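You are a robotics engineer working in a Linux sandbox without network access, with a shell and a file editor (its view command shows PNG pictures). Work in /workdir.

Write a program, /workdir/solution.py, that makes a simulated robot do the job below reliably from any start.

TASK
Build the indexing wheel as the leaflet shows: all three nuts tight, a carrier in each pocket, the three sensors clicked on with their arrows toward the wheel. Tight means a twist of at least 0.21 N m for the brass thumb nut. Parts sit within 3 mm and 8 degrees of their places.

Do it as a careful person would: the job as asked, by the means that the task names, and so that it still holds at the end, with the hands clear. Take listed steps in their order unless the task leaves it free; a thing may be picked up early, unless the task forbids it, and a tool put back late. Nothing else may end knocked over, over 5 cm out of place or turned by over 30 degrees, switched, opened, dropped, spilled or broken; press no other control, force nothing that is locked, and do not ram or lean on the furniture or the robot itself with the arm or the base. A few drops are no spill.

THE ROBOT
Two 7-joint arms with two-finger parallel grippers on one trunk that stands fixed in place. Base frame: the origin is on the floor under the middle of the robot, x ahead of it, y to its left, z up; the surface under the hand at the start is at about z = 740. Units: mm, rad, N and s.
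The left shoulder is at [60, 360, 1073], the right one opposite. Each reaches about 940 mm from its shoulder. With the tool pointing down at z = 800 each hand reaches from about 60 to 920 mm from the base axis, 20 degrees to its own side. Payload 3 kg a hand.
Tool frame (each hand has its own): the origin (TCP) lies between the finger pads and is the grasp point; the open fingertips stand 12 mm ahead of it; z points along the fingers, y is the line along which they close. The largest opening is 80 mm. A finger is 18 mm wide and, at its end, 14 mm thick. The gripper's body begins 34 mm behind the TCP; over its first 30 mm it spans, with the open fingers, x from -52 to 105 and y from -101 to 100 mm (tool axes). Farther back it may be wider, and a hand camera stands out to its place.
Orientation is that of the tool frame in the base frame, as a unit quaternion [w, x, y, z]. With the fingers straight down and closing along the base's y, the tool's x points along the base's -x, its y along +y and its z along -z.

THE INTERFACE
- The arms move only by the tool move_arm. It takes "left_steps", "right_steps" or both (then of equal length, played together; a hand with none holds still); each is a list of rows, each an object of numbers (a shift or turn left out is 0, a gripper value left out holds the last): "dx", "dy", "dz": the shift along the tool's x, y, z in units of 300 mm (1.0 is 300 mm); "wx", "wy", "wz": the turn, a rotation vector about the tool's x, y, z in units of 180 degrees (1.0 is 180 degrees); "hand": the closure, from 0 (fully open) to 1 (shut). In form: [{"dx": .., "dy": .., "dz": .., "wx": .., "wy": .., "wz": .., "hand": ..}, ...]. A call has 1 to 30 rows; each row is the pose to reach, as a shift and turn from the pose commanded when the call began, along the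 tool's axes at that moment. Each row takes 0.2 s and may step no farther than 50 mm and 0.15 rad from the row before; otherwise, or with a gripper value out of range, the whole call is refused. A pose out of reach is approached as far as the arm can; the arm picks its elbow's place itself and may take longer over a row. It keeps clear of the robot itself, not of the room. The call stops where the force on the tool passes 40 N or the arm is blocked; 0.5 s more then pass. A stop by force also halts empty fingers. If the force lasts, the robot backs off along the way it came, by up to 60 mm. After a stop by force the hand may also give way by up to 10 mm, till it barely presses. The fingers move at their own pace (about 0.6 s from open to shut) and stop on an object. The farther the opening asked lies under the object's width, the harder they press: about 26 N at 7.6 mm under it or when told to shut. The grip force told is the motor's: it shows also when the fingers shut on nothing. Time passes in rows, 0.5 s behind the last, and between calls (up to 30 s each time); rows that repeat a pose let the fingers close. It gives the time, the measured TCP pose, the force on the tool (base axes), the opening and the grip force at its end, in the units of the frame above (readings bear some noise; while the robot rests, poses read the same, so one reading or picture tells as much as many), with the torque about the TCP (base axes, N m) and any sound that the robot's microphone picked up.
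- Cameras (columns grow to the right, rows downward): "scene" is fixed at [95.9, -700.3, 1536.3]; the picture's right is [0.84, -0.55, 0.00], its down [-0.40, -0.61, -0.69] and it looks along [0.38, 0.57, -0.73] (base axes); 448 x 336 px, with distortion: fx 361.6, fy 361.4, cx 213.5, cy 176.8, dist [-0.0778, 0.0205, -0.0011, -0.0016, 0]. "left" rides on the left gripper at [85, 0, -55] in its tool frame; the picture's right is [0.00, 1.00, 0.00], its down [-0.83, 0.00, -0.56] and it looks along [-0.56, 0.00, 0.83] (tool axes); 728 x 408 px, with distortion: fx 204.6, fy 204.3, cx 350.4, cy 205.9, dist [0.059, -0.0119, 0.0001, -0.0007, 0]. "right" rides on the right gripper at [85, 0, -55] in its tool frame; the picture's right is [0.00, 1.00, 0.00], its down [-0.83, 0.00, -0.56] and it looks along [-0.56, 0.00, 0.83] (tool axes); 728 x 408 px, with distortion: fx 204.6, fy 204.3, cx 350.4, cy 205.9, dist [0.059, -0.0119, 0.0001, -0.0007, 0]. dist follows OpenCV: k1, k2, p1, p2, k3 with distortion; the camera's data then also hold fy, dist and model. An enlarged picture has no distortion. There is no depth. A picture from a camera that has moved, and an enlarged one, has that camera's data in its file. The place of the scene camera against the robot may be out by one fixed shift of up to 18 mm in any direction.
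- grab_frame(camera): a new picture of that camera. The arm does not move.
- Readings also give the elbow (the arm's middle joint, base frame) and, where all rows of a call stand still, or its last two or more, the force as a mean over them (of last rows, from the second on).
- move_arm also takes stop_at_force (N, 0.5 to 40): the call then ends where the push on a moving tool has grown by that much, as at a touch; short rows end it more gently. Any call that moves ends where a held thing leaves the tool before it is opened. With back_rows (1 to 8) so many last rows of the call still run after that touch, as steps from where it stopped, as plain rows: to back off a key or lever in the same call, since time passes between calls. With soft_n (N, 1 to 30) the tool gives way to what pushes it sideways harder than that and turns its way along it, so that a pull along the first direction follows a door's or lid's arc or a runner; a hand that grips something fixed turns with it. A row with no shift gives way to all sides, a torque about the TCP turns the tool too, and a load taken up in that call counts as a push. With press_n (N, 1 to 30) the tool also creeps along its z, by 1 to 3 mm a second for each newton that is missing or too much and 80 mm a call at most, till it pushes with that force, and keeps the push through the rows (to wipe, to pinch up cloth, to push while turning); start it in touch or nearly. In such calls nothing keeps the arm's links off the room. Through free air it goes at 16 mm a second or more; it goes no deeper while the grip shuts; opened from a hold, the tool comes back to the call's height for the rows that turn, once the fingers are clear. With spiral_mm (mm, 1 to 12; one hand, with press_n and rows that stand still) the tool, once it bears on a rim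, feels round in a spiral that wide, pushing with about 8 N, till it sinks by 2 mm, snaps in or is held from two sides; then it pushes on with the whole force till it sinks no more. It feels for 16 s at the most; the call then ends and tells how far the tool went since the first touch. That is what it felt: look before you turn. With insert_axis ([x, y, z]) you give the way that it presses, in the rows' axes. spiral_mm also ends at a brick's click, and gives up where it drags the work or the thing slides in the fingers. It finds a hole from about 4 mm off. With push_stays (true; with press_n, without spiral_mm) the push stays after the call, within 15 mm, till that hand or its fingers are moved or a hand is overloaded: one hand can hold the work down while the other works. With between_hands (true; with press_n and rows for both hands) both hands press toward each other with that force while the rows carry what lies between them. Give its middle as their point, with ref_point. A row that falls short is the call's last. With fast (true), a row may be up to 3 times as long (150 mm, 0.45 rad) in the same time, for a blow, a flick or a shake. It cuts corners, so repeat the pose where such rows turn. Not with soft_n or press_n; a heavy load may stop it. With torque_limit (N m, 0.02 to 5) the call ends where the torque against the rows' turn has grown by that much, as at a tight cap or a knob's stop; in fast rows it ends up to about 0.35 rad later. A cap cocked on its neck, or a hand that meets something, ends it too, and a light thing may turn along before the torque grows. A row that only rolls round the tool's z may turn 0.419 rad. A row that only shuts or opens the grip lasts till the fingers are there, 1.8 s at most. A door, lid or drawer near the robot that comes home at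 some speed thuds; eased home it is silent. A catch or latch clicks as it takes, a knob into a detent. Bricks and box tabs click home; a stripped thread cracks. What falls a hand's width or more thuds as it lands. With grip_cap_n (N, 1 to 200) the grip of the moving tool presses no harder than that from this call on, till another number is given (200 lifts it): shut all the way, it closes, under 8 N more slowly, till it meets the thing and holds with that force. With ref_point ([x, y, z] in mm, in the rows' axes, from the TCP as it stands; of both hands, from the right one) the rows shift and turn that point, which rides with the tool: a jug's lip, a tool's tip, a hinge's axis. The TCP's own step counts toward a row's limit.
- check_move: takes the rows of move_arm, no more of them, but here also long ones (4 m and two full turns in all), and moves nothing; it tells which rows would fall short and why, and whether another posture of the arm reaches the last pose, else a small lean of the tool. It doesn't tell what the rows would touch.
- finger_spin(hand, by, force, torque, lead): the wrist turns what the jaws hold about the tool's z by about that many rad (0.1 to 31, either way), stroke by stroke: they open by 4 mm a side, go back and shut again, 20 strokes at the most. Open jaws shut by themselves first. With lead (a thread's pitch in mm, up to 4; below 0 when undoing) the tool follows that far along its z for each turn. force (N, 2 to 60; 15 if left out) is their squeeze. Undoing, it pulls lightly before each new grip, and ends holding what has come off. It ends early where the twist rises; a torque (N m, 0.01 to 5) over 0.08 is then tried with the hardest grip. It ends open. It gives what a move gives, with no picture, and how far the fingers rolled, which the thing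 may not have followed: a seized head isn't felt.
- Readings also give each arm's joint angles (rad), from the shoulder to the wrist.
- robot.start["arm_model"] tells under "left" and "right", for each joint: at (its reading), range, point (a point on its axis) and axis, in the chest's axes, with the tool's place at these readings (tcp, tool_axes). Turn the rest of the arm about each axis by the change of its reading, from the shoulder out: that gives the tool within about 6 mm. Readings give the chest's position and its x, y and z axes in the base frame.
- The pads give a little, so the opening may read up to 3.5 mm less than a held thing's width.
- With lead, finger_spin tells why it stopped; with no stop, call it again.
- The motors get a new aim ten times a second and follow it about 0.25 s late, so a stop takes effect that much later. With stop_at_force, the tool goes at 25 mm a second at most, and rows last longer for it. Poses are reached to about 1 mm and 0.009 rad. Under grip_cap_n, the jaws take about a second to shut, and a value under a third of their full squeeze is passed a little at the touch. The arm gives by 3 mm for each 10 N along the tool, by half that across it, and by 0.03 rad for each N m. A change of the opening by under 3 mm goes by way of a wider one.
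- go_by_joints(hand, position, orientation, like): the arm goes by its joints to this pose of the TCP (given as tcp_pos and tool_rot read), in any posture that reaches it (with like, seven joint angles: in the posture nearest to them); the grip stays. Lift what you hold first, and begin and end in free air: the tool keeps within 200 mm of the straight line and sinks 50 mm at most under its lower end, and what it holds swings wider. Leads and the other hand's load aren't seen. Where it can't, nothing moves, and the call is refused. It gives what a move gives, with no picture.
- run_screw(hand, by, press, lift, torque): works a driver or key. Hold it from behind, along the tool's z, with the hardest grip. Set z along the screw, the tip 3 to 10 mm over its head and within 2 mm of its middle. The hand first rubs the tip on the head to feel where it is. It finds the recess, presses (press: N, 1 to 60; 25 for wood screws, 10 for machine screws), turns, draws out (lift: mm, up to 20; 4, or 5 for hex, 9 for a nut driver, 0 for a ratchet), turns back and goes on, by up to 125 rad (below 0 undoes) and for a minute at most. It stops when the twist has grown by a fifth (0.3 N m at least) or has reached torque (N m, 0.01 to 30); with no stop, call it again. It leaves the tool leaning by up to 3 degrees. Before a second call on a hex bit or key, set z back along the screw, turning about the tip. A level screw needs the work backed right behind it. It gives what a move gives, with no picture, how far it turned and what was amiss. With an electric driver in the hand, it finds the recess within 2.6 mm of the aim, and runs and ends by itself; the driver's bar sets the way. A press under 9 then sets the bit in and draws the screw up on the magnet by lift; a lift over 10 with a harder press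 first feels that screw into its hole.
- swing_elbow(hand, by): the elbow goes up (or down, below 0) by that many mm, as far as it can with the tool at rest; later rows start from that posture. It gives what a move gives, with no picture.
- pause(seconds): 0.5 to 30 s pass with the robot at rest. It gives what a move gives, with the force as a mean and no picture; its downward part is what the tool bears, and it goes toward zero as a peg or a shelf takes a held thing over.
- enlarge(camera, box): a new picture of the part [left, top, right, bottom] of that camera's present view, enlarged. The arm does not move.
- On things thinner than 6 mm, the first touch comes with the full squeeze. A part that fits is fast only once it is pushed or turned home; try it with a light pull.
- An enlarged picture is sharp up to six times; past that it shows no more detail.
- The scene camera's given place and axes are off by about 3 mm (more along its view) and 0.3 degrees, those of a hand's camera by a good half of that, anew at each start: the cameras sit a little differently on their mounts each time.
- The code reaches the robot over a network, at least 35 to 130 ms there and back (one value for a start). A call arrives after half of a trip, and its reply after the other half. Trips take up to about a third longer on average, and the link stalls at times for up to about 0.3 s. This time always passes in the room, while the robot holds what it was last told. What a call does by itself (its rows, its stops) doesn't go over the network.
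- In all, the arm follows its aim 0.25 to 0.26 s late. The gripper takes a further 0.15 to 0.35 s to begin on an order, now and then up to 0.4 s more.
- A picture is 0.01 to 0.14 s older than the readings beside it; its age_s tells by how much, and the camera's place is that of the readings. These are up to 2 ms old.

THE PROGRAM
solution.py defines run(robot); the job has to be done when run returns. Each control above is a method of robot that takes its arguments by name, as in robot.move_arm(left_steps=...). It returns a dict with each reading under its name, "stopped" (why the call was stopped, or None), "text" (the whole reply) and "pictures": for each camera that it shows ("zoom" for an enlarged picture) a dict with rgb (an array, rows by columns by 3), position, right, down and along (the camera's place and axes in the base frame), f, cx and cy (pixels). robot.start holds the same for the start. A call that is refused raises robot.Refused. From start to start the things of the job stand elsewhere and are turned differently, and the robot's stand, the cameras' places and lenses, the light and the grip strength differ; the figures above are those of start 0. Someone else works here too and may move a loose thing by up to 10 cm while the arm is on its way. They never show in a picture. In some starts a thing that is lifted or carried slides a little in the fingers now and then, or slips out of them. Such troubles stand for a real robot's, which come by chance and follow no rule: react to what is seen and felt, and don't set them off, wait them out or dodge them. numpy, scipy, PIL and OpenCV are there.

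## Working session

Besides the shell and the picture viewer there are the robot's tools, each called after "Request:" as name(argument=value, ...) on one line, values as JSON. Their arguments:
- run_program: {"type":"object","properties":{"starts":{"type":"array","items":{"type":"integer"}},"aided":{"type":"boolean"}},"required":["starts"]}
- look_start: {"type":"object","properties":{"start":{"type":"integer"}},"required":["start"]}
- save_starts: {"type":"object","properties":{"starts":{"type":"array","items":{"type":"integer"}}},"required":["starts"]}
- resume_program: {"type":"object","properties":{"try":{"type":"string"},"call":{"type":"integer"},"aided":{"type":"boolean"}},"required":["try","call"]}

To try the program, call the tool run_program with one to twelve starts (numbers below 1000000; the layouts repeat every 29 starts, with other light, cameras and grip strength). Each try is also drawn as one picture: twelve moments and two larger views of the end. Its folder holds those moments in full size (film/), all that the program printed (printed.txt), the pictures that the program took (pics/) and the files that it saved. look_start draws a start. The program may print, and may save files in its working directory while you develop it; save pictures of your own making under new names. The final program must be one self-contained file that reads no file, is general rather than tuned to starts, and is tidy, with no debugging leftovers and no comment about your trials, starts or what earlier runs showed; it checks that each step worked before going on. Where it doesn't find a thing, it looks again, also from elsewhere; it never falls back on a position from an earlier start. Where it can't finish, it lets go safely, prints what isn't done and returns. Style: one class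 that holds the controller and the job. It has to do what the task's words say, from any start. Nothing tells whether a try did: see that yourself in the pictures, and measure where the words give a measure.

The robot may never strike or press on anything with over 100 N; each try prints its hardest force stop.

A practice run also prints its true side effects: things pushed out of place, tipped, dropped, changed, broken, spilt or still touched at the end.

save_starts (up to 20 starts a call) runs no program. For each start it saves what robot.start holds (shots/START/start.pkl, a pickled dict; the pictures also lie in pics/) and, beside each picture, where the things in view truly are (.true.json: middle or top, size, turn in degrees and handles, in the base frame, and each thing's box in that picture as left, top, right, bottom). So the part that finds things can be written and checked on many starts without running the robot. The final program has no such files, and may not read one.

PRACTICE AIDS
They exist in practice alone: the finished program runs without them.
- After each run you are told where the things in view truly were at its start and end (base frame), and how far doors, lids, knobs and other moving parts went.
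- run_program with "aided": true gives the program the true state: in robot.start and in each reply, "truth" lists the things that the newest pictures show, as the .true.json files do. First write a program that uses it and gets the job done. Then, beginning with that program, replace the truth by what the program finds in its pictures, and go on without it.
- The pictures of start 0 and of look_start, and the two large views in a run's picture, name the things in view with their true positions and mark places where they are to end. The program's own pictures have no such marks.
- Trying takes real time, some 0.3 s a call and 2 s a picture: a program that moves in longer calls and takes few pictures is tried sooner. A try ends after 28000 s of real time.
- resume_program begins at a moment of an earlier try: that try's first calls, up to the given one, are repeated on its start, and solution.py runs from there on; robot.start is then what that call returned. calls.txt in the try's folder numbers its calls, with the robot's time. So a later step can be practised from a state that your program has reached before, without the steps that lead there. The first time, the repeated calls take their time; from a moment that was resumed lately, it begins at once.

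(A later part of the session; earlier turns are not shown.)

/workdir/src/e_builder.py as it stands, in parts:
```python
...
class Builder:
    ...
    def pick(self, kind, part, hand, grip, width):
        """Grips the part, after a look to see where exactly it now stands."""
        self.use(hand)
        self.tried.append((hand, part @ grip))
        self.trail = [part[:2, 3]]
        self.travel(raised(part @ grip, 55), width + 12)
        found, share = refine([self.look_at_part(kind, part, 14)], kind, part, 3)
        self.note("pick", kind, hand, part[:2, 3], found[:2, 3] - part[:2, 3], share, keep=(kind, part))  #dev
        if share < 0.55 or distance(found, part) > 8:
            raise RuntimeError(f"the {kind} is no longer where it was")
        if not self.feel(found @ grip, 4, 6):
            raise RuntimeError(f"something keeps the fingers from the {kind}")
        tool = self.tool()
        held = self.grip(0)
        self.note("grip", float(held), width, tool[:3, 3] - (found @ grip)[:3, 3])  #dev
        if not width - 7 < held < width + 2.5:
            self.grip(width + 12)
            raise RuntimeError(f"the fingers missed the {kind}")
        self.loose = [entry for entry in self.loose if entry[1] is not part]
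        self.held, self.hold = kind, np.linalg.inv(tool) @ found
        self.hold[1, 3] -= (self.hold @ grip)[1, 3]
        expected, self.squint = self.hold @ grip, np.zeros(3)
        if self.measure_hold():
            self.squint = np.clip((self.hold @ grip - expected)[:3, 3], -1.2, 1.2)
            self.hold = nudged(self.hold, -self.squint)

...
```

Request:
run_program(starts=[2,3,6,7,8,9,10,11,12,13,20,26])

```text
start 2: the program ran to its end; ended at 1316 s after 914 calls; force stops 0; side effects: none; picture: runs/018_start2/film.png
truly, at the start (base frame, mm): white spacer middle [359.0, -118.0, 748.0], turned -105.0 degrees; white spacer middle [483.0, 375.0, 748.0], turned -63.0 degrees; white spacer middle [551.0, -207.0, 748.0], turned -142.0 degrees; white spacer middle [271.0, 132.0, 748.0], turned -145.0 degrees; curved guide rail middle [406.0, -380.0, 745.0], turned 77.0 degrees; curved guide rail middle [411.0, 225.0, 745.0], turned 86.0 degrees; green thrust ring middle [334.0, 398.0, 745.0], turned 83.0 degrees; purple star wheel middle [574.0, 227.0, 748.0], turned -78.0 degrees; purple star wheel middle [609.0, 383.0, 748.0], turned -131.0 degrees; steel clamp collar middle [463.0, 471.0, 744.0], turned -42.0 degrees; white test carrier middle [276.0, -195.0, 763.0], turned -135.0 degrees; white test carrier middle [270.0, -10.0, 763.0], turned 54.0 degrees; white test carrier middle [421.0, -158.0, 763.0], turned 31.0 degrees; white test carrier middle [557.0, -143.0, 763.0], turned -17.0 degrees; brass thumb nut middle [489.0, -181.0, 748.0], turned -26.0 degrees; brass thumb nut middle [295.0, 265.0, 748.0], turned -17.0 degrees
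truly, at the end (base frame, mm): white spacer middle [404.0, -47.0, 794.0], turned -159.0 degrees; white spacer middle [497.0, -46.0, 794.0], turned -157.0 degrees; white spacer middle [496.0, 86.0, 794.0], turned -84.0 degrees; curved guide rail middle [450.0, -54.0, 807.0], turned -90.0 degrees; curved guide rail middle [449.0, 93.0, 807.0], turned 90.0 degrees; purple star wheel middle [450.0, 19.0, 821.0], turned -92.0 degrees; purple star wheel middle [450.0, 20.0, 804.0], turned 179.0 degrees; steel clamp collar middle [449.0, 19.0, 833.0], turned 162.0 degrees; white test carrier middle [401.0, 19.0, 809.0], turned -60.0 degrees; white test carrier middle [497.0, 19.0, 809.0], turned 9.0 degrees; white test carrier middle [449.0, 67.0, 809.0], turned 46.0 degrees; white test carrier middle [449.0, -28.0, 809.0], turned -1.0 degrees; brass thumb nut middle [450.0, 19.0, 845.0], turned -106.0 degrees; brass thumb nut middle [403.0, 86.0, 820.0], turned -80.0 degrees; brass thumb nut middle [496.0, -47.0, 820.0], turned -168.0 degrees; orange photo eye middle [356.0, -11.0, 802.0], turned -89.0 degrees
fitted 20 sim 1316 real 2102 ['#1SPIRAL', '#2SPIRAL', '#3TROUBLE', '#3SPIRAL', '#5AGAIN', '#7SPIRAL', '#8RELAY', '#12SPIRAL', '#16SPIRAL', '#18SPIRAL', '#19TROUBLE']

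start 3: the program ran to its end; ended at 1219 s after 869 calls; force stops 0; side effects: none; picture: runs/018_start3/film.png
truly, at the start (base frame, mm): white spacer middle [421.0, -364.0, 748.0], turned 116.0 degrees; white spacer middle [305.0, 175.0, 748.0], turned -16.0 degrees; white spacer middle [441.0, -236.0, 748.0], turned 141.0 degrees; white spacer middle [300.0, 112.0, 748.0], turned 164.0 degrees; curved guide rail middle [429.0, -166.0, 745.0], turned 67.0 degrees; curved guide rail middle [403.0, 228.0, 745.0], turned 120.0 degrees; green thrust ring middle [334.0, 13.0, 745.0], turned 117.0 degrees; purple star wheel middle [593.0, 223.0, 748.0], turned -75.0 degrees; purple star wheel middle [376.0, 384.0, 748.0], turned 61.0 degrees; steel clamp collar middle [563.0, 388.0, 744.0], turned 110.0 degrees; white test carrier middle [301.0, -260.0, 763.0], turned -159.0 degrees; white test carrier middle [698.0, -289.0, 763.0], turned -139.0 degrees; white test carrier middle [376.0, -270.0, 763.0], turned 12.0 degrees; white test carrier middle [552.0, -239.0, 763.0], turned -19.0 degrees; brass thumb nut middle [299.0, -185.0, 748.0], turned 37.0 degrees; brass thumb nut middle [511.0, 377.0, 748.0], turned -170.0 degrees
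truly, at the end (base frame, mm): white spacer middle [547.0, 87.0, 794.0], turned 44.0 degrees; white spacer middle [546.0, -46.0, 794.0], turned 171.0 degrees; curved guide rail middle [500.0, -54.0, 807.0], turned -90.0 degrees; curved guide rail middle [500.0, 94.0, 807.0], turned 90.0 degrees; purple star wheel middle [500.0, 20.0, 821.0], turned -92.0 degrees; purple star wheel middle [500.0, 20.0, 804.0], turned 88.0 degrees; steel clamp collar middle [500.0, 20.0, 833.0], turned 60.0 degrees; white test carrier middle [450.0, 20.0, 809.0], turned -84.0 degrees; white test carrier middle [500.0, -28.0, 809.0], turned -108.0 degrees; white test carrier middle [501.0, 69.0, 809.0], turned 56.0 degrees; white test carrier middle [548.0, 20.0, 809.0], turned -19.0 degrees; brass thumb nut middle [546.0, -46.0, 820.0], turned 9.0 degrees; brass thumb nut middle [500.0, 20.0, 845.0], turned 52.0 degrees; brass thumb nut middle [453.0, 87.0, 820.0], turned 126.0 degrees; orange photo eye middle [406.0, 51.0, 802.0], turned -90.0 degrees; orange photo eye middle [406.0, -9.0, 802.0], turned -90.0 degrees
fitted 20 sim 1219 real 1953 ['#7TROUBLE', '#9TROUBLE', '#9TROUBLE', '#12SPIRAL', '#13TROUBLE', '#13SPIRAL', '#14SPIRAL', '#15SPIRAL', '#18SPIRAL']

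start 6: the program ran to its end; ended at 1310 s after 912 calls; force stops 0; side effects: none; picture: runs/018_start6/film.png
truly, at the start (base frame, mm): white spacer middle [599.0, -198.0, 748.0], turned 38.0 degrees; white spacer middle [295.0, 299.0, 748.0], turned -69.0 degrees; white spacer middle [410.0, -118.0, 748.0], turned -25.0 degrees; white spacer middle [303.0, 181.0, 748.0], turned -112.0 degrees; curved guide rail middle [577.0, -135.0, 745.0], turned -77.0 degrees; curved guide rail middle [473.0, 430.0, 745.0], turned 177.0 degrees; green thrust ring middle [309.0, 36.0, 745.0], turned -61.0 degrees; purple star wheel middle [432.0, 247.0, 748.0], turned 4.0 degrees; purple star wheel middle [585.0, 354.0, 748.0], turned 93.0 degrees; steel clamp collar middle [408.0, 422.0, 744.0], turned -13.0 degrees; white test carrier middle [403.0, -295.0, 763.0], turned 41.0 degrees; white test carrier middle [733.0, -327.0, 763.0], turned -127.0 degrees; white test carrier middle [536.0, -380.0, 763.0], turned 157.0 degrees; white test carrier middle [325.0, -309.0, 763.0], turned -117.0 degrees; brass thumb nut middle [345.0, -380.0, 748.0], turned 34.0 degrees; brass thumb nut middle [316.0, 227.0, 748.0], turned 24.0 degrees
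truly, at the end (base frame, mm): white spacer middle [454.0, -47.0, 794.0], turned 37.0 degrees; white spacer middle [547.0, -47.0, 794.0], turned -23.0 degrees; white spacer middle [546.0, 87.0, 794.0], turned -36.0 degrees; curved guide rail middle [500.0, -54.0, 807.0], turned -90.0 degrees; curved guide rail middle [499.0, 94.0, 807.0], turned 90.0 degrees; purple star wheel middle [500.0, 20.0, 804.0], turned 0.0 degrees; purple star wheel middle [500.0, 20.0, 821.0], turned 89.0 degrees; steel clamp collar middle [500.0, 20.0, 833.0], turned -63.0 degrees; white test carrier middle [548.0, 20.0, 809.0], turned 43.0 degrees; white test carrier middle [500.0, -29.0, 809.0], turned -73.0 degrees; white test carrier middle [501.0, 68.0, 809.0], turned -157.0 degrees; white test carrier middle [452.0, 19.0, 809.0], turned -42.0 degrees; brass thumb nut middle [500.0, 20.0, 845.0], turned -129.0 degrees; brass thumb nut middle [453.0, 86.0, 820.0], turned -31.0 degrees; brass thumb nut middle [546.0, -46.0, 820.0], turned 13.0 degrees; orange photo eye middle [406.0, 49.0, 802.0], turned -90.0 degrees
fitted 20 sim 1310 real 2045 ['#5RELAY', '#5TROUBLE', '#5RELAY', '#5TROUBLE', '#5RELAY', '#5TROUBLE', '#5RELAY', '#5TROUBLE', '#5RELAY', '#5TROUBLE', '#5RELAY', '#5TROUBLE', '#5RELAY', '#5TROUBLE', '#5RELAY', '#5TROUBLE', '#6SPIRAL', '#9SPIRAL', '#12RELAY', '#13SPIRAL']

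start 7: the program ran to its end; ended at 1099 s after 799 calls; force stops 0; side effects: none; picture: runs/018_start7/film.png
truly, at the start (base frame, mm): white spacer middle [602.0, -300.0, 748.0], turned 21.0 degrees; white spacer middle [485.0, 244.0, 748.0], turned 141.0 degrees; white spacer middle [353.0, -184.0, 748.0], turned -2.0 degrees; white spacer middle [348.0, -116.0, 748.0], turned 41.0 degrees; curved guide rail middle [456.0, -174.0, 745.0], turned -75.0 degrees; curved guide rail middle [398.0, 302.0, 745.0], turned -173.0 degrees; green thrust ring middle [369.0, 166.0, 745.0], turned 152.0 degrees; purple star wheel middle [595.0, 210.0, 748.0], turned -70.0 degrees; purple star wheel middle [566.0, 424.0, 748.0], turned 148.0 degrees; steel clamp collar middle [379.0, 441.0, 744.0], turned -65.0 degrees; white test carrier middle [297.0, -137.0, 763.0], turned 165.0 degrees; white test carrier middle [410.0, -454.0, 763.0], turned 120.0 degrees; white test carrier middle [601.0, -200.0, 763.0], turned -15.0 degrees; white test carrier middle [479.0, -249.0, 763.0], turned -89.0 degrees; brass thumb nut middle [300.0, -363.0, 748.0], turned -172.0 degrees; brass thumb nut middle [292.0, 359.0, 748.0], turned -91.0 degrees
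truly, at the end (base frame, mm): white spacer middle [454.0, 87.0, 794.0], turned 66.0 degrees; white spacer middle [546.0, 86.0, 794.0], turned 169.0 degrees; white spacer middle [546.0, -47.0, 794.0], turned -21.0 degrees; curved guide rail middle [500.0, -54.0, 807.0], turned -90.0 degrees; curved guide rail middle [501.0, 94.0, 807.0], turned 90.0 degrees; purple star wheel middle [500.0, 20.0, 821.0], turned -92.0 degrees; purple star wheel middle [500.0, 20.0, 804.0], turned 88.0 degrees; steel clamp collar middle [499.0, 20.0, 833.0], turned -119.0 degrees; white test carrier middle [547.0, 19.0, 809.0], turned 133.0 degrees; white test carrier middle [500.0, 68.0, 809.0], turned -180.0 degrees; white test carrier middle [451.0, 21.0, 809.0], turned 61.0 degrees; white test carrier middle [500.0, -27.0, 809.0], turned -60.0 degrees; brass thumb nut middle [454.0, 87.0, 820.0], turned -142.0 degrees; brass thumb nut middle [546.0, -46.0, 820.0], turned -144.0 degrees; brass thumb nut middle [500.0, 20.0, 845.0], turned -154.0 degrees; orange photo eye middle [406.0, 51.0, 802.0], turned -90.0 degrees
fitted 20 sim 1099 real 1872 ['#13SPIRAL', '#14SPIRAL']

start 8: the program ran to its end; ended at 1362 s after 951 calls; force stops 0; side effects: none; picture: runs/018_start8/film.png
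truly, at the start (base frame, mm): white spacer middle [340.0, 16.0, 748.0], turned -65.0 degrees; white spacer middle [325.0, 143.0, 748.0], turned -134.0 degrees; white spacer middle [655.0, -70.0, 748.0], turned -166.0 degrees; white spacer middle [314.0, 93.0, 748.0], turned -41.0 degrees; curved guide rail middle [420.0, -141.0, 745.0], turned -76.0 degrees; curved guide rail middle [415.0, 170.0, 745.0], turned 79.0 degrees; green thrust ring middle [375.0, 368.0, 745.0], turned 121.0 degrees; purple star wheel middle [595.0, 223.0, 748.0], turned -80.0 degrees; purple star wheel middle [703.0, 383.0, 748.0], turned 100.0 degrees; steel clamp collar middle [440.0, 448.0, 744.0], turned 175.0 degrees; white test carrier middle [579.0, -281.0, 763.0], turned 161.0 degrees; white test carrier middle [541.0, -409.0, 763.0], turned -137.0 degrees; white test carrier middle [604.0, -143.0, 763.0], turned -131.0 degrees; white test carrier middle [544.0, -220.0, 763.0], turned 82.0 degrees; brass thumb nut middle [513.0, -342.0, 748.0], turned 81.0 degrees; brass thumb nut middle [381.0, 282.0, 748.0], turned -35.0 degrees
truly, at the end (base frame, mm): white spacer middle [452.0, -44.0, 794.0], turned -66.0 degrees; white spacer middle [544.0, 88.0, 794.0], turned -73.0 degrees; white spacer middle [452.0, 88.0, 794.0], turned -178.0 degrees; white spacer middle [544.0, -44.0, 794.0], turned -102.0 degrees; curved guide rail middle [498.0, 95.0, 807.0], turned 90.0 degrees; curved guide rail middle [498.0, -52.0, 807.0], turned -90.0 degrees; green thrust ring middle [498.0, 22.0, 791.0], turned 76.0 degrees; purple star wheel middle [498.0, 22.0, 804.0], turned -92.0 degrees; purple star wheel middle [498.0, 22.0, 821.0], turned 89.0 degrees; steel clamp collar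 middle [498.0, 21.0, 833.0], turned 48.0 degrees; white test carrier middle [498.0, 70.0, 809.0], turned -153.0 degrees; white test carrier middle [450.0, 23.0, 809.0], turned -48.0 degrees; white test carrier middle [497.0, -26.0, 809.0], turned -116.0 degrees; white test carrier middle [547.0, 22.0, 809.0], turned 52.0 degrees; brass thumb nut middle [498.0, 22.0, 845.0], turned 16.0 degrees; brass thumb nut middle [544.0, -45.0, 820.0], turned 106.0 degrees
fitted 20 sim 1362 real 2132 ['#0SPIRAL', '#1TROUBLE', '#1SPIRAL', '#3TROUBLE', '#3REMARK', '#3TROUBLE', '#3TROUBLE', '#7AGAIN', '#10TROUBLE', '#10SPIRAL', '#13TROUBLE', '#13SPIRAL', '#13AGAIN', '#13SPIRAL', '#14TROUBLE', '#15TROUBLE', '#17TROUBLE', '#17SPIRAL', '#18TROUBLE']

start 9: the program ran to its end; ended at 1321 s after 916 calls; force stops 0; side effects: none; picture: runs/018_start9/film.png
truly, at the start (base frame, mm): white spacer middle [525.0, -358.0, 748.0], turned -119.0 degrees; white spacer middle [293.0, 148.0, 748.0], turned 157.0 degrees; white spacer middle [293.0, -215.0, 748.0], turned -82.0 degrees; white spacer middle [468.0, 194.0, 748.0], turned -125.0 degrees; curved guide rail middle [400.0, -151.0, 745.0], turned -81.0 degrees; curved guide rail middle [348.0, 117.0, 745.0], turned 1.0 degrees; green thrust ring middle [288.0, 33.0, 745.0], turned -139.0 degrees; purple star wheel middle [594.0, 214.0, 748.0], turned -64.0 degrees; purple star wheel middle [642.0, 418.0, 748.0], turned -162.0 degrees; steel clamp collar middle [322.0, 266.0, 744.0], turned 151.0 degrees; white test carrier middle [594.0, -409.0, 763.0], turned 160.0 degrees; white test carrier middle [314.0, -291.0, 763.0], turned 128.0 degrees; white test carrier middle [337.0, -48.0, 763.0], turned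 -91.0 degrees; white test carrier middle [588.0, -219.0, 763.0], turned -100.0 degrees; brass thumb nut middle [407.0, -264.0, 748.0], turned -103.0 degrees; brass thumb nut middle [413.0, 298.0, 748.0], turned 15.0 degrees
truly, at the end (base frame, mm): white spacer middle [453.0, -46.0, 794.0], turned -89.0 degrees; white spacer middle [546.0, 86.0, 794.0], turned -173.0 degrees; white spacer middle [547.0, -46.0, 794.0], turned -52.0 degrees; white spacer middle [454.0, 87.0, 794.0], turned -141.0 degrees; curved guide rail middle [500.0, 95.0, 807.0], turned 90.0 degrees; curved guide rail middle [500.0, -54.0, 807.0], turned -90.0 degrees; green thrust ring middle [500.0, 20.0, 791.0], turned 175.0 degrees; purple star wheel middle [500.0, 21.0, 804.0], turned -91.0 degrees; purple star wheel middle [500.0, 21.0, 821.0], turned 179.0 degrees; steel clamp collar middle [499.0, 21.0, 833.0], turned 114.0 degrees; white test carrier middle [501.0, 69.0, 809.0], turned -140.0 degrees; white test carrier middle [452.0, 21.0, 809.0], turned -159.0 degrees; white test carrier middle [549.0, 20.0, 809.0], turned -92.0 degrees; white test carrier middle [499.0, -26.0, 809.0], turned -70.0 degrees; brass thumb nut middle [500.0, 21.0, 845.0], turned -159.0 degrees; brass thumb nut middle [546.0, -46.0, 820.0], turned -29.0 degrees
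fitted 20 sim 1321 real 2068 ['#2TROUBLE', '#4TROUBLE', '#5RELAY', '#6TROUBLE', '#13SPIRAL', '#16AGAIN', '#16SPIRAL', '#17REMARK', '#17TROUBLE', '#17TROUBLE', '#18TROUBLE', '#18TROUBLE', '#18SPIRAL']

start 10: the program ran to its end; ended at 565 s after 341 calls; force stops 1, the hardest at 40 N; side effects: none; picture: runs/018_start10/film.png
truly, at the start (base frame, mm): white spacer middle [433.0, -246.0, 748.0], turned 113.0 degrees; white spacer middle [343.0, 87.0, 748.0], turned -110.0 degrees; white spacer middle [373.0, -284.0, 748.0], turned 12.0 degrees; white spacer middle [287.0, 55.0, 748.0], turned -59.0 degrees; curved guide rail middle [662.0, -103.0, 745.0], turned -172.0 degrees; curved guide rail middle [449.0, 256.0, 745.0], turned 2.0 degrees; green thrust ring middle [364.0, 290.0, 745.0], turned 3.0 degrees; purple star wheel middle [582.0, 242.0, 748.0], turned 22.0 degrees; purple star wheel middle [511.0, 402.0, 748.0], turned 86.0 degrees; steel clamp collar middle [700.0, 310.0, 744.0], turned -63.0 degrees; white test carrier middle [302.0, -144.0, 763.0], turned -71.0 degrees; white test carrier middle [611.0, -291.0, 763.0], turned -34.0 degrees; white test carrier middle [415.0, -165.0, 763.0], turned -161.0 degrees; white test carrier middle [579.0, -197.0, 763.0], turned 66.0 degrees; brass thumb nut middle [378.0, -360.0, 748.0], turned -97.0 degrees; brass thumb nut middle [355.0, 174.0, 748.0], turned 81.0 degrees
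truly, at the end (base frame, mm): white spacer middle [547.0, -46.0, 794.0], turned 127.0 degrees; white spacer middle [454.0, -47.0, 794.0], turned 129.0 degrees; white spacer middle [546.0, 87.0, 794.0], turned -32.0 degrees; curved guide rail middle [656.0, -102.0, 745.0], turned -142.0 degrees; curved guide rail middle [500.0, 94.0, 807.0], turned 90.0 degrees; green thrust ring middle [364.0, 290.0, 745.0], turned 3.0 degrees; purple star wheel middle [582.0, 242.0, 748.0], turned 22.0 degrees; purple star wheel middle [511.0, 402.0, 748.0], turned 86.0 degrees; steel clamp collar middle [700.0, 310.0, 744.0], turned -63.0 degrees; white test carrier middle [302.0, -144.0, 763.0], turned -71.0 degrees; white test carrier middle [611.0, -291.0, 763.0], turned -34.0 degrees; white test carrier middle [415.0, -165.0, 763.0], turned -161.0 degrees; white test carrier middle [579.0, -197.0, 763.0], turned 66.0 degrees; brass thumb nut middle [378.0, -360.0, 748.0], turned -97.0 degrees; brass thumb nut middle [355.0, 174.0, 748.0], turned 81.0 degrees; brass thumb nut middle [343.0, 399.0, 748.0], turned -107.0 degrees
Stopped: the fingers missed the rail. Not done: rail, nut, nut, ring, wheel, wheel, collar, nut, carrier, carrier, carrier, carrier, sensor, sensor, scanner
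fitted 5 sim 565 real 922 ['#0TROUBLE', '#0AGAIN', '#1TROUBLE', '#1TROUBLE', '#1TROUBLE', '#1TROUBLE', '#1TROUBLE', '#5RELAY', '#5TROUBLE', '#5RELAY', '#5TROUBLE', '#5RELAY', '#5TROUBLE', '#5RELAY', '#5TROUBLE', '#5RELAY', '#5TROUBLE', '#5RELAY', '#5TROUBLE', '#5RELAY']

start 11: the program ran to its end; ended at 1852 s after 1185 calls; force stops 1, the hardest at 40 N; side effects: none; picture: runs/018_start11/film.png
truly, at the start (base frame, mm): white spacer middle [398.0, -251.0, 748.0], turned 105.0 degrees; white spacer middle [335.0, 358.0, 748.0], turned -99.0 degrees; white spacer middle [345.0, 60.0, 748.0], turned 110.0 degrees; white spacer middle [382.0, 371.0, 748.0], turned 74.0 degrees; curved guide rail middle [603.0, -188.0, 745.0], turned -9.0 degrees; curved guide rail middle [402.0, 211.0, 745.0], turned 94.0 degrees; green thrust ring middle [386.0, 317.0, 745.0], turned -90.0 degrees; purple star wheel middle [595.0, 210.0, 748.0], turned -70.0 degrees; purple star wheel middle [523.0, 362.0, 748.0], turned 76.0 degrees; steel clamp collar middle [647.0, 350.0, 744.0], turned 138.0 degrees; white test carrier middle [422.0, -178.0, 763.0], turned 11.0 degrees; white test carrier middle [558.0, -295.0, 763.0], turned 27.0 degrees; white test carrier middle [522.0, -443.0, 763.0], turned 121.0 degrees; white test carrier middle [362.0, -421.0, 763.0], turned 43.0 degrees; brass thumb nut middle [306.0, 13.0, 748.0], turned -180.0 degrees; brass thumb nut middle [283.0, 86.0, 748.0], turned -176.0 degrees
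truly, at the end (base frame, mm): white spacer middle [546.0, 86.0, 794.0], turned 74.0 degrees; white spacer middle [453.0, 87.0, 794.0], turned -174.0 degrees; white spacer middle [452.0, -46.0, 794.0], turned 35.0 degrees; white spacer middle [545.0, -47.0, 794.0], turned 135.0 degrees; curved guide rail middle [499.0, 93.0, 807.0], turned 90.0 degrees; curved guide rail middle [498.0, -54.0, 807.0], turned -90.0 degrees; green thrust ring middle [499.0, 20.0, 791.0], turned -119.0 degrees; purple star wheel middle [499.0, 20.0, 804.0], turned -91.0 degrees; purple star wheel middle [499.0, 20.0, 821.0], turned -2.0 degrees; steel clamp collar middle [500.0, 20.0, 833.0], turned 104.0 degrees; white test carrier middle [496.0, -29.0, 809.0], turned 21.0 degrees; white test carrier middle [499.0, 68.0, 809.0], turned 72.0 degrees; white test carrier middle [452.0, 20.0, 809.0], turned -163.0 degrees; white test carrier middle [547.0, 19.0, 809.0], turned 72.0 degrees; brass thumb nut middle [499.0, 20.0, 845.0], turned 156.0 degrees; brass thumb nut middle [453.0, 87.0, 820.0], turned -171.0 degrees
fitted 20 sim 1852 real 2583 ['#0TROUBLE', '#1TROUBLE', '#1TROUBLE', '#1TROUBLE', '#2TROUBLE', '#2TROUBLE', '#2AGAIN', '#3AGAIN', '#3AGAIN', '#3TROUBLE', '#3TROUBLE', '#3TROUBLE', '#3TROUBLE', '#3AGAIN', '#3SPIRAL', '#4TROUBLE', '#4AGAIN', '#5TROUBLE', '#5AGAIN', '#5AGAIN']

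start 12: the program ran to its end; ended at 1160 s after 833 calls; force stops 1, the hardest at 40 N; side effects: none; picture: runs/018_start12/film.png
truly, at the start (base frame, mm): white spacer middle [438.0, 123.0, 748.0], turned 9.0 degrees; white spacer middle [599.0, 352.0, 748.0], turned 26.0 degrees; white spacer middle [639.0, -150.0, 748.0], turned 71.0 degrees; white spacer middle [515.0, 269.0, 748.0], turned -57.0 degrees; curved guide rail middle [397.0, 15.0, 745.0], turned -112.0 degrees; curved guide rail middle [476.0, 176.0, 745.0], turned 95.0 degrees; green thrust ring middle [492.0, 475.0, 745.0], turned -58.0 degrees; purple star wheel middle [691.0, 264.0, 748.0], turned -97.0 degrees; purple star wheel middle [771.0, 406.0, 748.0], turned 11.0 degrees; steel clamp collar middle [404.0, 315.0, 744.0], turned -128.0 degrees; white test carrier middle [411.0, -127.0, 763.0], turned 109.0 degrees; white test carrier middle [532.0, -342.0, 763.0], turned -178.0 degrees; white test carrier middle [736.0, -160.0, 763.0], turned -40.0 degrees; white test carrier middle [466.0, -413.0, 763.0], turned 32.0 degrees; brass thumb nut middle [478.0, -236.0, 748.0], turned -32.0 degrees; brass thumb nut middle [406.0, 252.0, 748.0], turned -145.0 degrees
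truly, at the end (base frame, mm): white spacer middle [646.0, -47.0, 794.0], turned -35.0 degrees; white spacer middle [553.0, -47.0, 794.0], turned 40.0 degrees; white spacer middle [553.0, 87.0, 794.0], turned 86.0 degrees; white spacer middle [646.0, 87.0, 794.0], turned -25.0 degrees; curved guide rail middle [601.0, 94.0, 807.0], turned 90.0 degrees; curved guide rail middle [598.0, -54.0, 807.0], turned -90.0 degrees; green thrust ring middle [600.0, 20.0, 791.0], turned 120.0 degrees; purple star wheel middle [600.0, 20.0, 804.0], turned -91.0 degrees; purple star wheel middle [600.0, 20.0, 821.0], turned -2.0 degrees; steel clamp collar middle [599.0, 20.0, 833.0], turned -161.0 degrees; white test carrier middle [648.0, 20.0, 809.0], turned 92.0 degrees; white test carrier middle [599.0, -28.0, 809.0], turned -151.0 degrees; white test carrier middle [551.0, 21.0, 809.0], turned -56.0 degrees; white test carrier middle [601.0, 68.0, 809.0], turned 76.0 degrees; brass thumb nut middle [646.0, -47.0, 820.0], turned -60.0 degrees; brass thumb nut middle [554.0, 87.0, 820.0], turned -167.0 degrees
fitted 20 sim 1160 real 1966 ['#1TROUBLE', '#2SPIRAL', '#5TROUBLE', '#7SPIRAL', '#11AGAIN', '#12SPIRAL', '#13TROUBLE', '#13SPIRAL', '#15SPIRAL']

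start 13: the program ran to its end; ended at 1259 s after 909 calls; force stops 0; side effects: none; picture: runs/018_start13/film.png
truly, at the start (base frame, mm): white spacer middle [543.0, -144.0, 748.0], turned 106.0 degrees; white spacer middle [350.0, 86.0, 748.0], turned 173.0 degrees; white spacer middle [455.0, -244.0, 748.0], turned 31.0 degrees; white spacer middle [311.0, 78.0, 748.0], turned -47.0 degrees; curved guide rail middle [321.0, -12.0, 745.0], turned 152.0 degrees; curved guide rail middle [345.0, 220.0, 745.0], turned -116.0 degrees; green thrust ring middle [459.0, 387.0, 745.0], turned 66.0 degrees; purple star wheel middle [575.0, 206.0, 748.0], turned -77.0 degrees; purple star wheel middle [565.0, 366.0, 748.0], turned -167.0 degrees; steel clamp collar middle [449.0, 212.0, 744.0], turned 103.0 degrees; white test carrier middle [363.0, -436.0, 763.0], turned -76.0 degrees; white test carrier middle [421.0, -149.0, 763.0], turned -13.0 degrees; white test carrier middle [359.0, -291.0, 763.0], turned -87.0 degrees; white test carrier middle [351.0, -197.0, 763.0], turned 22.0 degrees; brass thumb nut middle [563.0, -316.0, 748.0], turned 98.0 degrees; brass thumb nut middle [313.0, 391.0, 748.0], turned 137.0 degrees
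truly, at the end (base frame, mm): white spacer middle [454.0, 85.0, 794.0], turned 120.0 degrees; white spacer middle [546.0, -46.0, 794.0], turned 82.0 degrees; white spacer middle [546.0, 85.0, 794.0], turned 47.0 degrees; curved guide rail middle [500.0, -54.0, 807.0], turned -90.0 degrees; curved guide rail middle [500.0, 93.0, 807.0], turned 90.0 degrees; green thrust ring middle [500.0, 19.0, 791.0], turned 21.0 degrees; purple star wheel middle [500.0, 20.0, 821.0], turned -91.0 degrees; purple star wheel middle [500.0, 20.0, 804.0], turned 179.0 degrees; steel clamp collar middle [500.0, 19.0, 833.0], turned 99.0 degrees; white test carrier middle [453.0, 20.0, 809.0], turned -62.0 degrees; white test carrier middle [501.0, -29.0, 809.0], turned 2.0 degrees; white test carrier middle [549.0, 20.0, 809.0], turned -88.0 degrees; white test carrier middle [501.0, 68.0, 809.0], turned 51.0 degrees; brass thumb nut middle [546.0, -47.0, 820.0], turned 103.0 degrees; brass thumb nut middle [500.0, 20.0, 845.0], turned 3.0 degrees; brass thumb nut middle [454.0, 86.0, 820.0], turned 154.0 degrees
fitted 20 sim 1259 real 2075 ['#0TROUBLE', '#0TROUBLE', '#3AGAIN', '#4AGAIN', '#6SPIRAL', '#9SPIRAL', '#11TROUBLE', '#12RELAY', '#13SPIRAL', '#14TROUBLE', '#15TROUBLE', '#15SPIRAL', '#15AGAIN', '#15SPIRAL', '#16TROUBLE']

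start 20: the program ran to its end; ended at 1137 s after 832 calls; force stops 0; side effects: none; picture: runs/018_start20/film.png
truly, at the start (base frame, mm): white spacer middle [395.0, 51.0, 748.0], turned -31.0 degrees; white spacer middle [356.0, 299.0, 748.0], turned -26.0 degrees; white spacer middle [480.0, -197.0, 748.0], turned 42.0 degrees; white spacer middle [377.0, -79.0, 748.0], turned 41.0 degrees; curved guide rail middle [488.0, -134.0, 745.0], turned 94.0 degrees; curved guide rail middle [394.0, 141.0, 745.0], turned -177.0 degrees; green thrust ring middle [449.0, 283.0, 745.0], turned 100.0 degrees; purple star wheel middle [635.0, 238.0, 748.0], turned -57.0 degrees; purple star wheel middle [703.0, 420.0, 748.0], turned 16.0 degrees; steel clamp collar middle [491.0, 376.0, 744.0], turned -135.0 degrees; white test carrier middle [844.0, -321.0, 763.0], turned -152.0 degrees; white test carrier middle [541.0, -318.0, 763.0], turned 162.0 degrees; white test carrier middle [690.0, -153.0, 763.0], turned -9.0 degrees; white test carrier middle [598.0, -173.0, 763.0], turned -120.0 degrees; brass thumb nut middle [362.0, -173.0, 748.0], turned -49.0 degrees; brass thumb nut middle [461.0, 171.0, 748.0], turned -177.0 degrees
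truly, at the end (base frame, mm): white spacer middle [504.0, 86.0, 794.0], turned 60.0 degrees; white spacer middle [596.0, 87.0, 794.0], turned 4.0 degrees; white spacer middle [597.0, -46.0, 794.0], turned 58.0 degrees; white spacer middle [503.0, -47.0, 794.0], turned 40.0 degrees; curved guide rail middle [550.0, -54.0, 807.0], turned -90.0 degrees; curved guide rail middle [550.0, 94.0, 807.0], turned 90.0 degrees; green thrust ring middle [550.0, 19.0, 791.0], turned 67.0 degrees; purple star wheel middle [550.0, 20.0, 804.0], turned -91.0 degrees; purple star wheel middle [550.0, 20.0, 821.0], turned -1.0 degrees; steel clamp collar middle [550.0, 20.0, 833.0], turned -170.0 degrees; white test carrier middle [503.0, 20.0, 809.0], turned 178.0 degrees; white test carrier middle [598.0, 19.0, 809.0], turned 177.0 degrees; white test carrier middle [551.0, -28.0, 809.0], turned 35.0 degrees; white test carrier middle [550.0, 67.0, 809.0], turned -89.0 degrees; brass thumb nut middle [550.0, 20.0, 845.0], turned -114.0 degrees; brass thumb nut middle [503.0, 86.0, 820.0], turned 156.0 degrees
fitted 20 sim 1137 real 1918 ['#5RELAY', '#6SPIRAL', '#7SPIRAL', '#13SPIRAL', '#15SPIRAL', '#16TROUBLE']

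start 26: the program ran to its end; ended at 1337 s after 901 calls; force stops 0; side effects: none; picture: runs/018_start26/film.png
truly, at the start (base frame, mm): white spacer middle [330.0, -233.0, 748.0], turned 98.0 degrees; white spacer middle [287.0, 111.0, 748.0], turned 32.0 degrees; white spacer middle [443.0, -241.0, 748.0], turned 41.0 degrees; white spacer middle [352.0, -9.0, 748.0], turned 116.0 degrees; curved guide rail middle [526.0, -183.0, 745.0], turned -142.0 degrees; curved guide rail middle [373.0, 162.0, 745.0], turned 88.0 degrees; green thrust ring middle [358.0, 354.0, 745.0], turned 26.0 degrees; purple star wheel middle [601.0, 213.0, 748.0], turned -87.0 degrees; purple star wheel middle [565.0, 428.0, 748.0], turned 29.0 degrees; steel clamp collar middle [687.0, 343.0, 744.0], turned -111.0 degrees; white test carrier middle [484.0, -412.0, 763.0], turned 120.0 degrees; white test carrier middle [395.0, -179.0, 763.0], turned -79.0 degrees; white test carrier middle [324.0, -114.0, 763.0], turned -122.0 degrees; white test carrier middle [371.0, -335.0, 763.0], turned 126.0 degrees; brass thumb nut middle [688.0, -216.0, 748.0], turned -138.0 degrees; brass thumb nut middle [409.0, 482.0, 748.0], turned 147.0 degrees
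truly, at the end (base frame, mm): white spacer middle [454.0, -45.0, 794.0], turned 82.0 degrees; white spacer middle [547.0, 86.0, 794.0], turned 92.0 degrees; white spacer middle [546.0, -47.0, 794.0], turned 41.0 degrees; white spacer middle [453.0, 86.0, 794.0], turned -165.0 degrees; curved guide rail middle [500.0, 94.0, 807.0], turned 90.0 degrees; curved guide rail middle [500.0, -53.0, 807.0], turned -90.0 degrees; green thrust ring middle [500.0, 20.0, 791.0], turned -25.0 degrees; purple star wheel middle [500.0, 21.0, 804.0], turned -91.0 degrees; purple star wheel middle [500.0, 20.0, 821.0], turned -92.0 degrees; steel clamp collar middle [500.0, 21.0, 833.0], turned -148.0 degrees; white test carrier middle [453.0, 22.0, 809.0], turned 120.0 degrees; white test carrier middle [499.0, -28.0, 809.0], turned -63.0 degrees; white test carrier middle [500.0, 68.0, 809.0], turned -122.0 degrees; white test carrier middle [549.0, 21.0, 809.0], turned 141.0 degrees; brass thumb nut middle [546.0, -46.0, 820.0], turned -148.0 degrees; brass thumb nut middle [500.0, 20.0, 845.0], turned -89.0 degrees
fitted 20 sim 1337 real 2119 ['#3SPIRAL', '#7SPIRAL', '#10TROUBLE', '#12RELAY', '#12AGAIN', '#13SPIRAL', '#13AGAIN', '#14AGAIN', '#15SPIRAL', '#16TROUBLE', '#18RELAY', '#19TROUBLE']
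```

```bash
cd /workdir && cp -r src src_018; for d in runs/018_*; do echo "== ${d:9}: $(grep -h TROUBLE $d/notes.txt | sed -E 's/.*TROUBLE //; s/ \[.*//; s/the //g; s/sits askew in fingers/askew/; s/is no longer where it was/gone/' | sort | uniq -c | tr -s ' ' | tr '\n' ';')"; done; grep -h REMARK runs/018_*/notes.txt | cut -c1-230
```

```text
== start10:  2 arm fell short of its goal; 1 fingers missed rail; 1 rail gone; 6 something keeps fingers from rail; 6 something keeps fingers from spacer;
== start11:  10 arm fell short of its goal; 1 rail gone; 4 something keeps fingers from carrier; 2 something keeps fingers from nut; 1 something keeps fingers from scanner; 5 something keeps fingers from spacer; 4 something keeps fingers from wheel; 1 spacer askew;
== start12:  1 something keeps fingers from carrier; 1 something keeps fingers from rail; 1 something keeps fingers from spacer;
== start13:  1 arm fell short of its goal; 3 something keeps fingers from carrier; 1 something keeps fingers from collar; 1 something keeps fingers from spacer;
== start2:  1 something keeps fingers from scanner; 1 something keeps fingers from spacer;
== start20:  1 something keeps fingers from carrier;
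== start26:  1 something keeps fingers from carrier; 1 something keeps fingers from scanner; 1 something keeps fingers from wheel;
== start3:  1 something keeps fingers from carrier; 1 something keeps fingers from nut; 2 something keeps fingers from wheel;
== start6:  1 carrier slipped out of fingers; 1 fingers missed rail; 7 something keeps fingers from rail;
== start7: 
== start8:  3 something keeps fingers from carrier; 2 something keeps fingers from sensor; 3 something keeps fingers from spacer; 1 something keeps fingers from wheel; 1 spacer askew;
== start9:  1 sensor slipped out of fingers; 1 something keeps fingers from nut; 1 something keeps fingers from rail; 3 something keeps fingers from sensor; 1 something keeps fingers from spacer;
c766 v133 t1114 #15 REMARK stopped in row 9 (right hand): the held thing left the tool; the commanded pose is now the measured one heard: thud | stopped in row 9 (right hand): the held thing left the tool; the commanded pose is no
c184 v46 t276 #3 REMARK stopped in row 14 (left hand): the force on the tool changed by as much as was asked; the commanded pose now lies on the row's line, as far along as the tool got left hand out of reach, approached as far as
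c805 v142 t1159 #17 REMARK stopped in row 19 (right hand): the held thing left the tool; the commanded pose is now the measured one heard: thud | stopped in row 19 (right hand): the held thing left the tool; the commanded pose is 
```

```bash
cd /workdir && ls && wc -l src/*.py && ls runs | tail -30
```

```text
dev
pics
runs
shots
solution.py
src
src_012
src_018
start0
v
  210 src/a_head.py
  192 src/b_model.py
   85 src/c_kinds.py
  135 src/d_find.py
  585 src/e_builder.py
 1207 total
011_start0
012_start0
012_start1
012_start10
012_start12
012_start2
012_start20
012_start21
012_start26
012_start3
012_start4
012_start5
012_start7
013_start0
014_start0
015_start3
016_start3
017_start0
018_start10
018_start11
018_start12
018_start13
018_start2
018_start20
018_start26
018_start3
018_start6
018_start7
018_start8
018_start9
```

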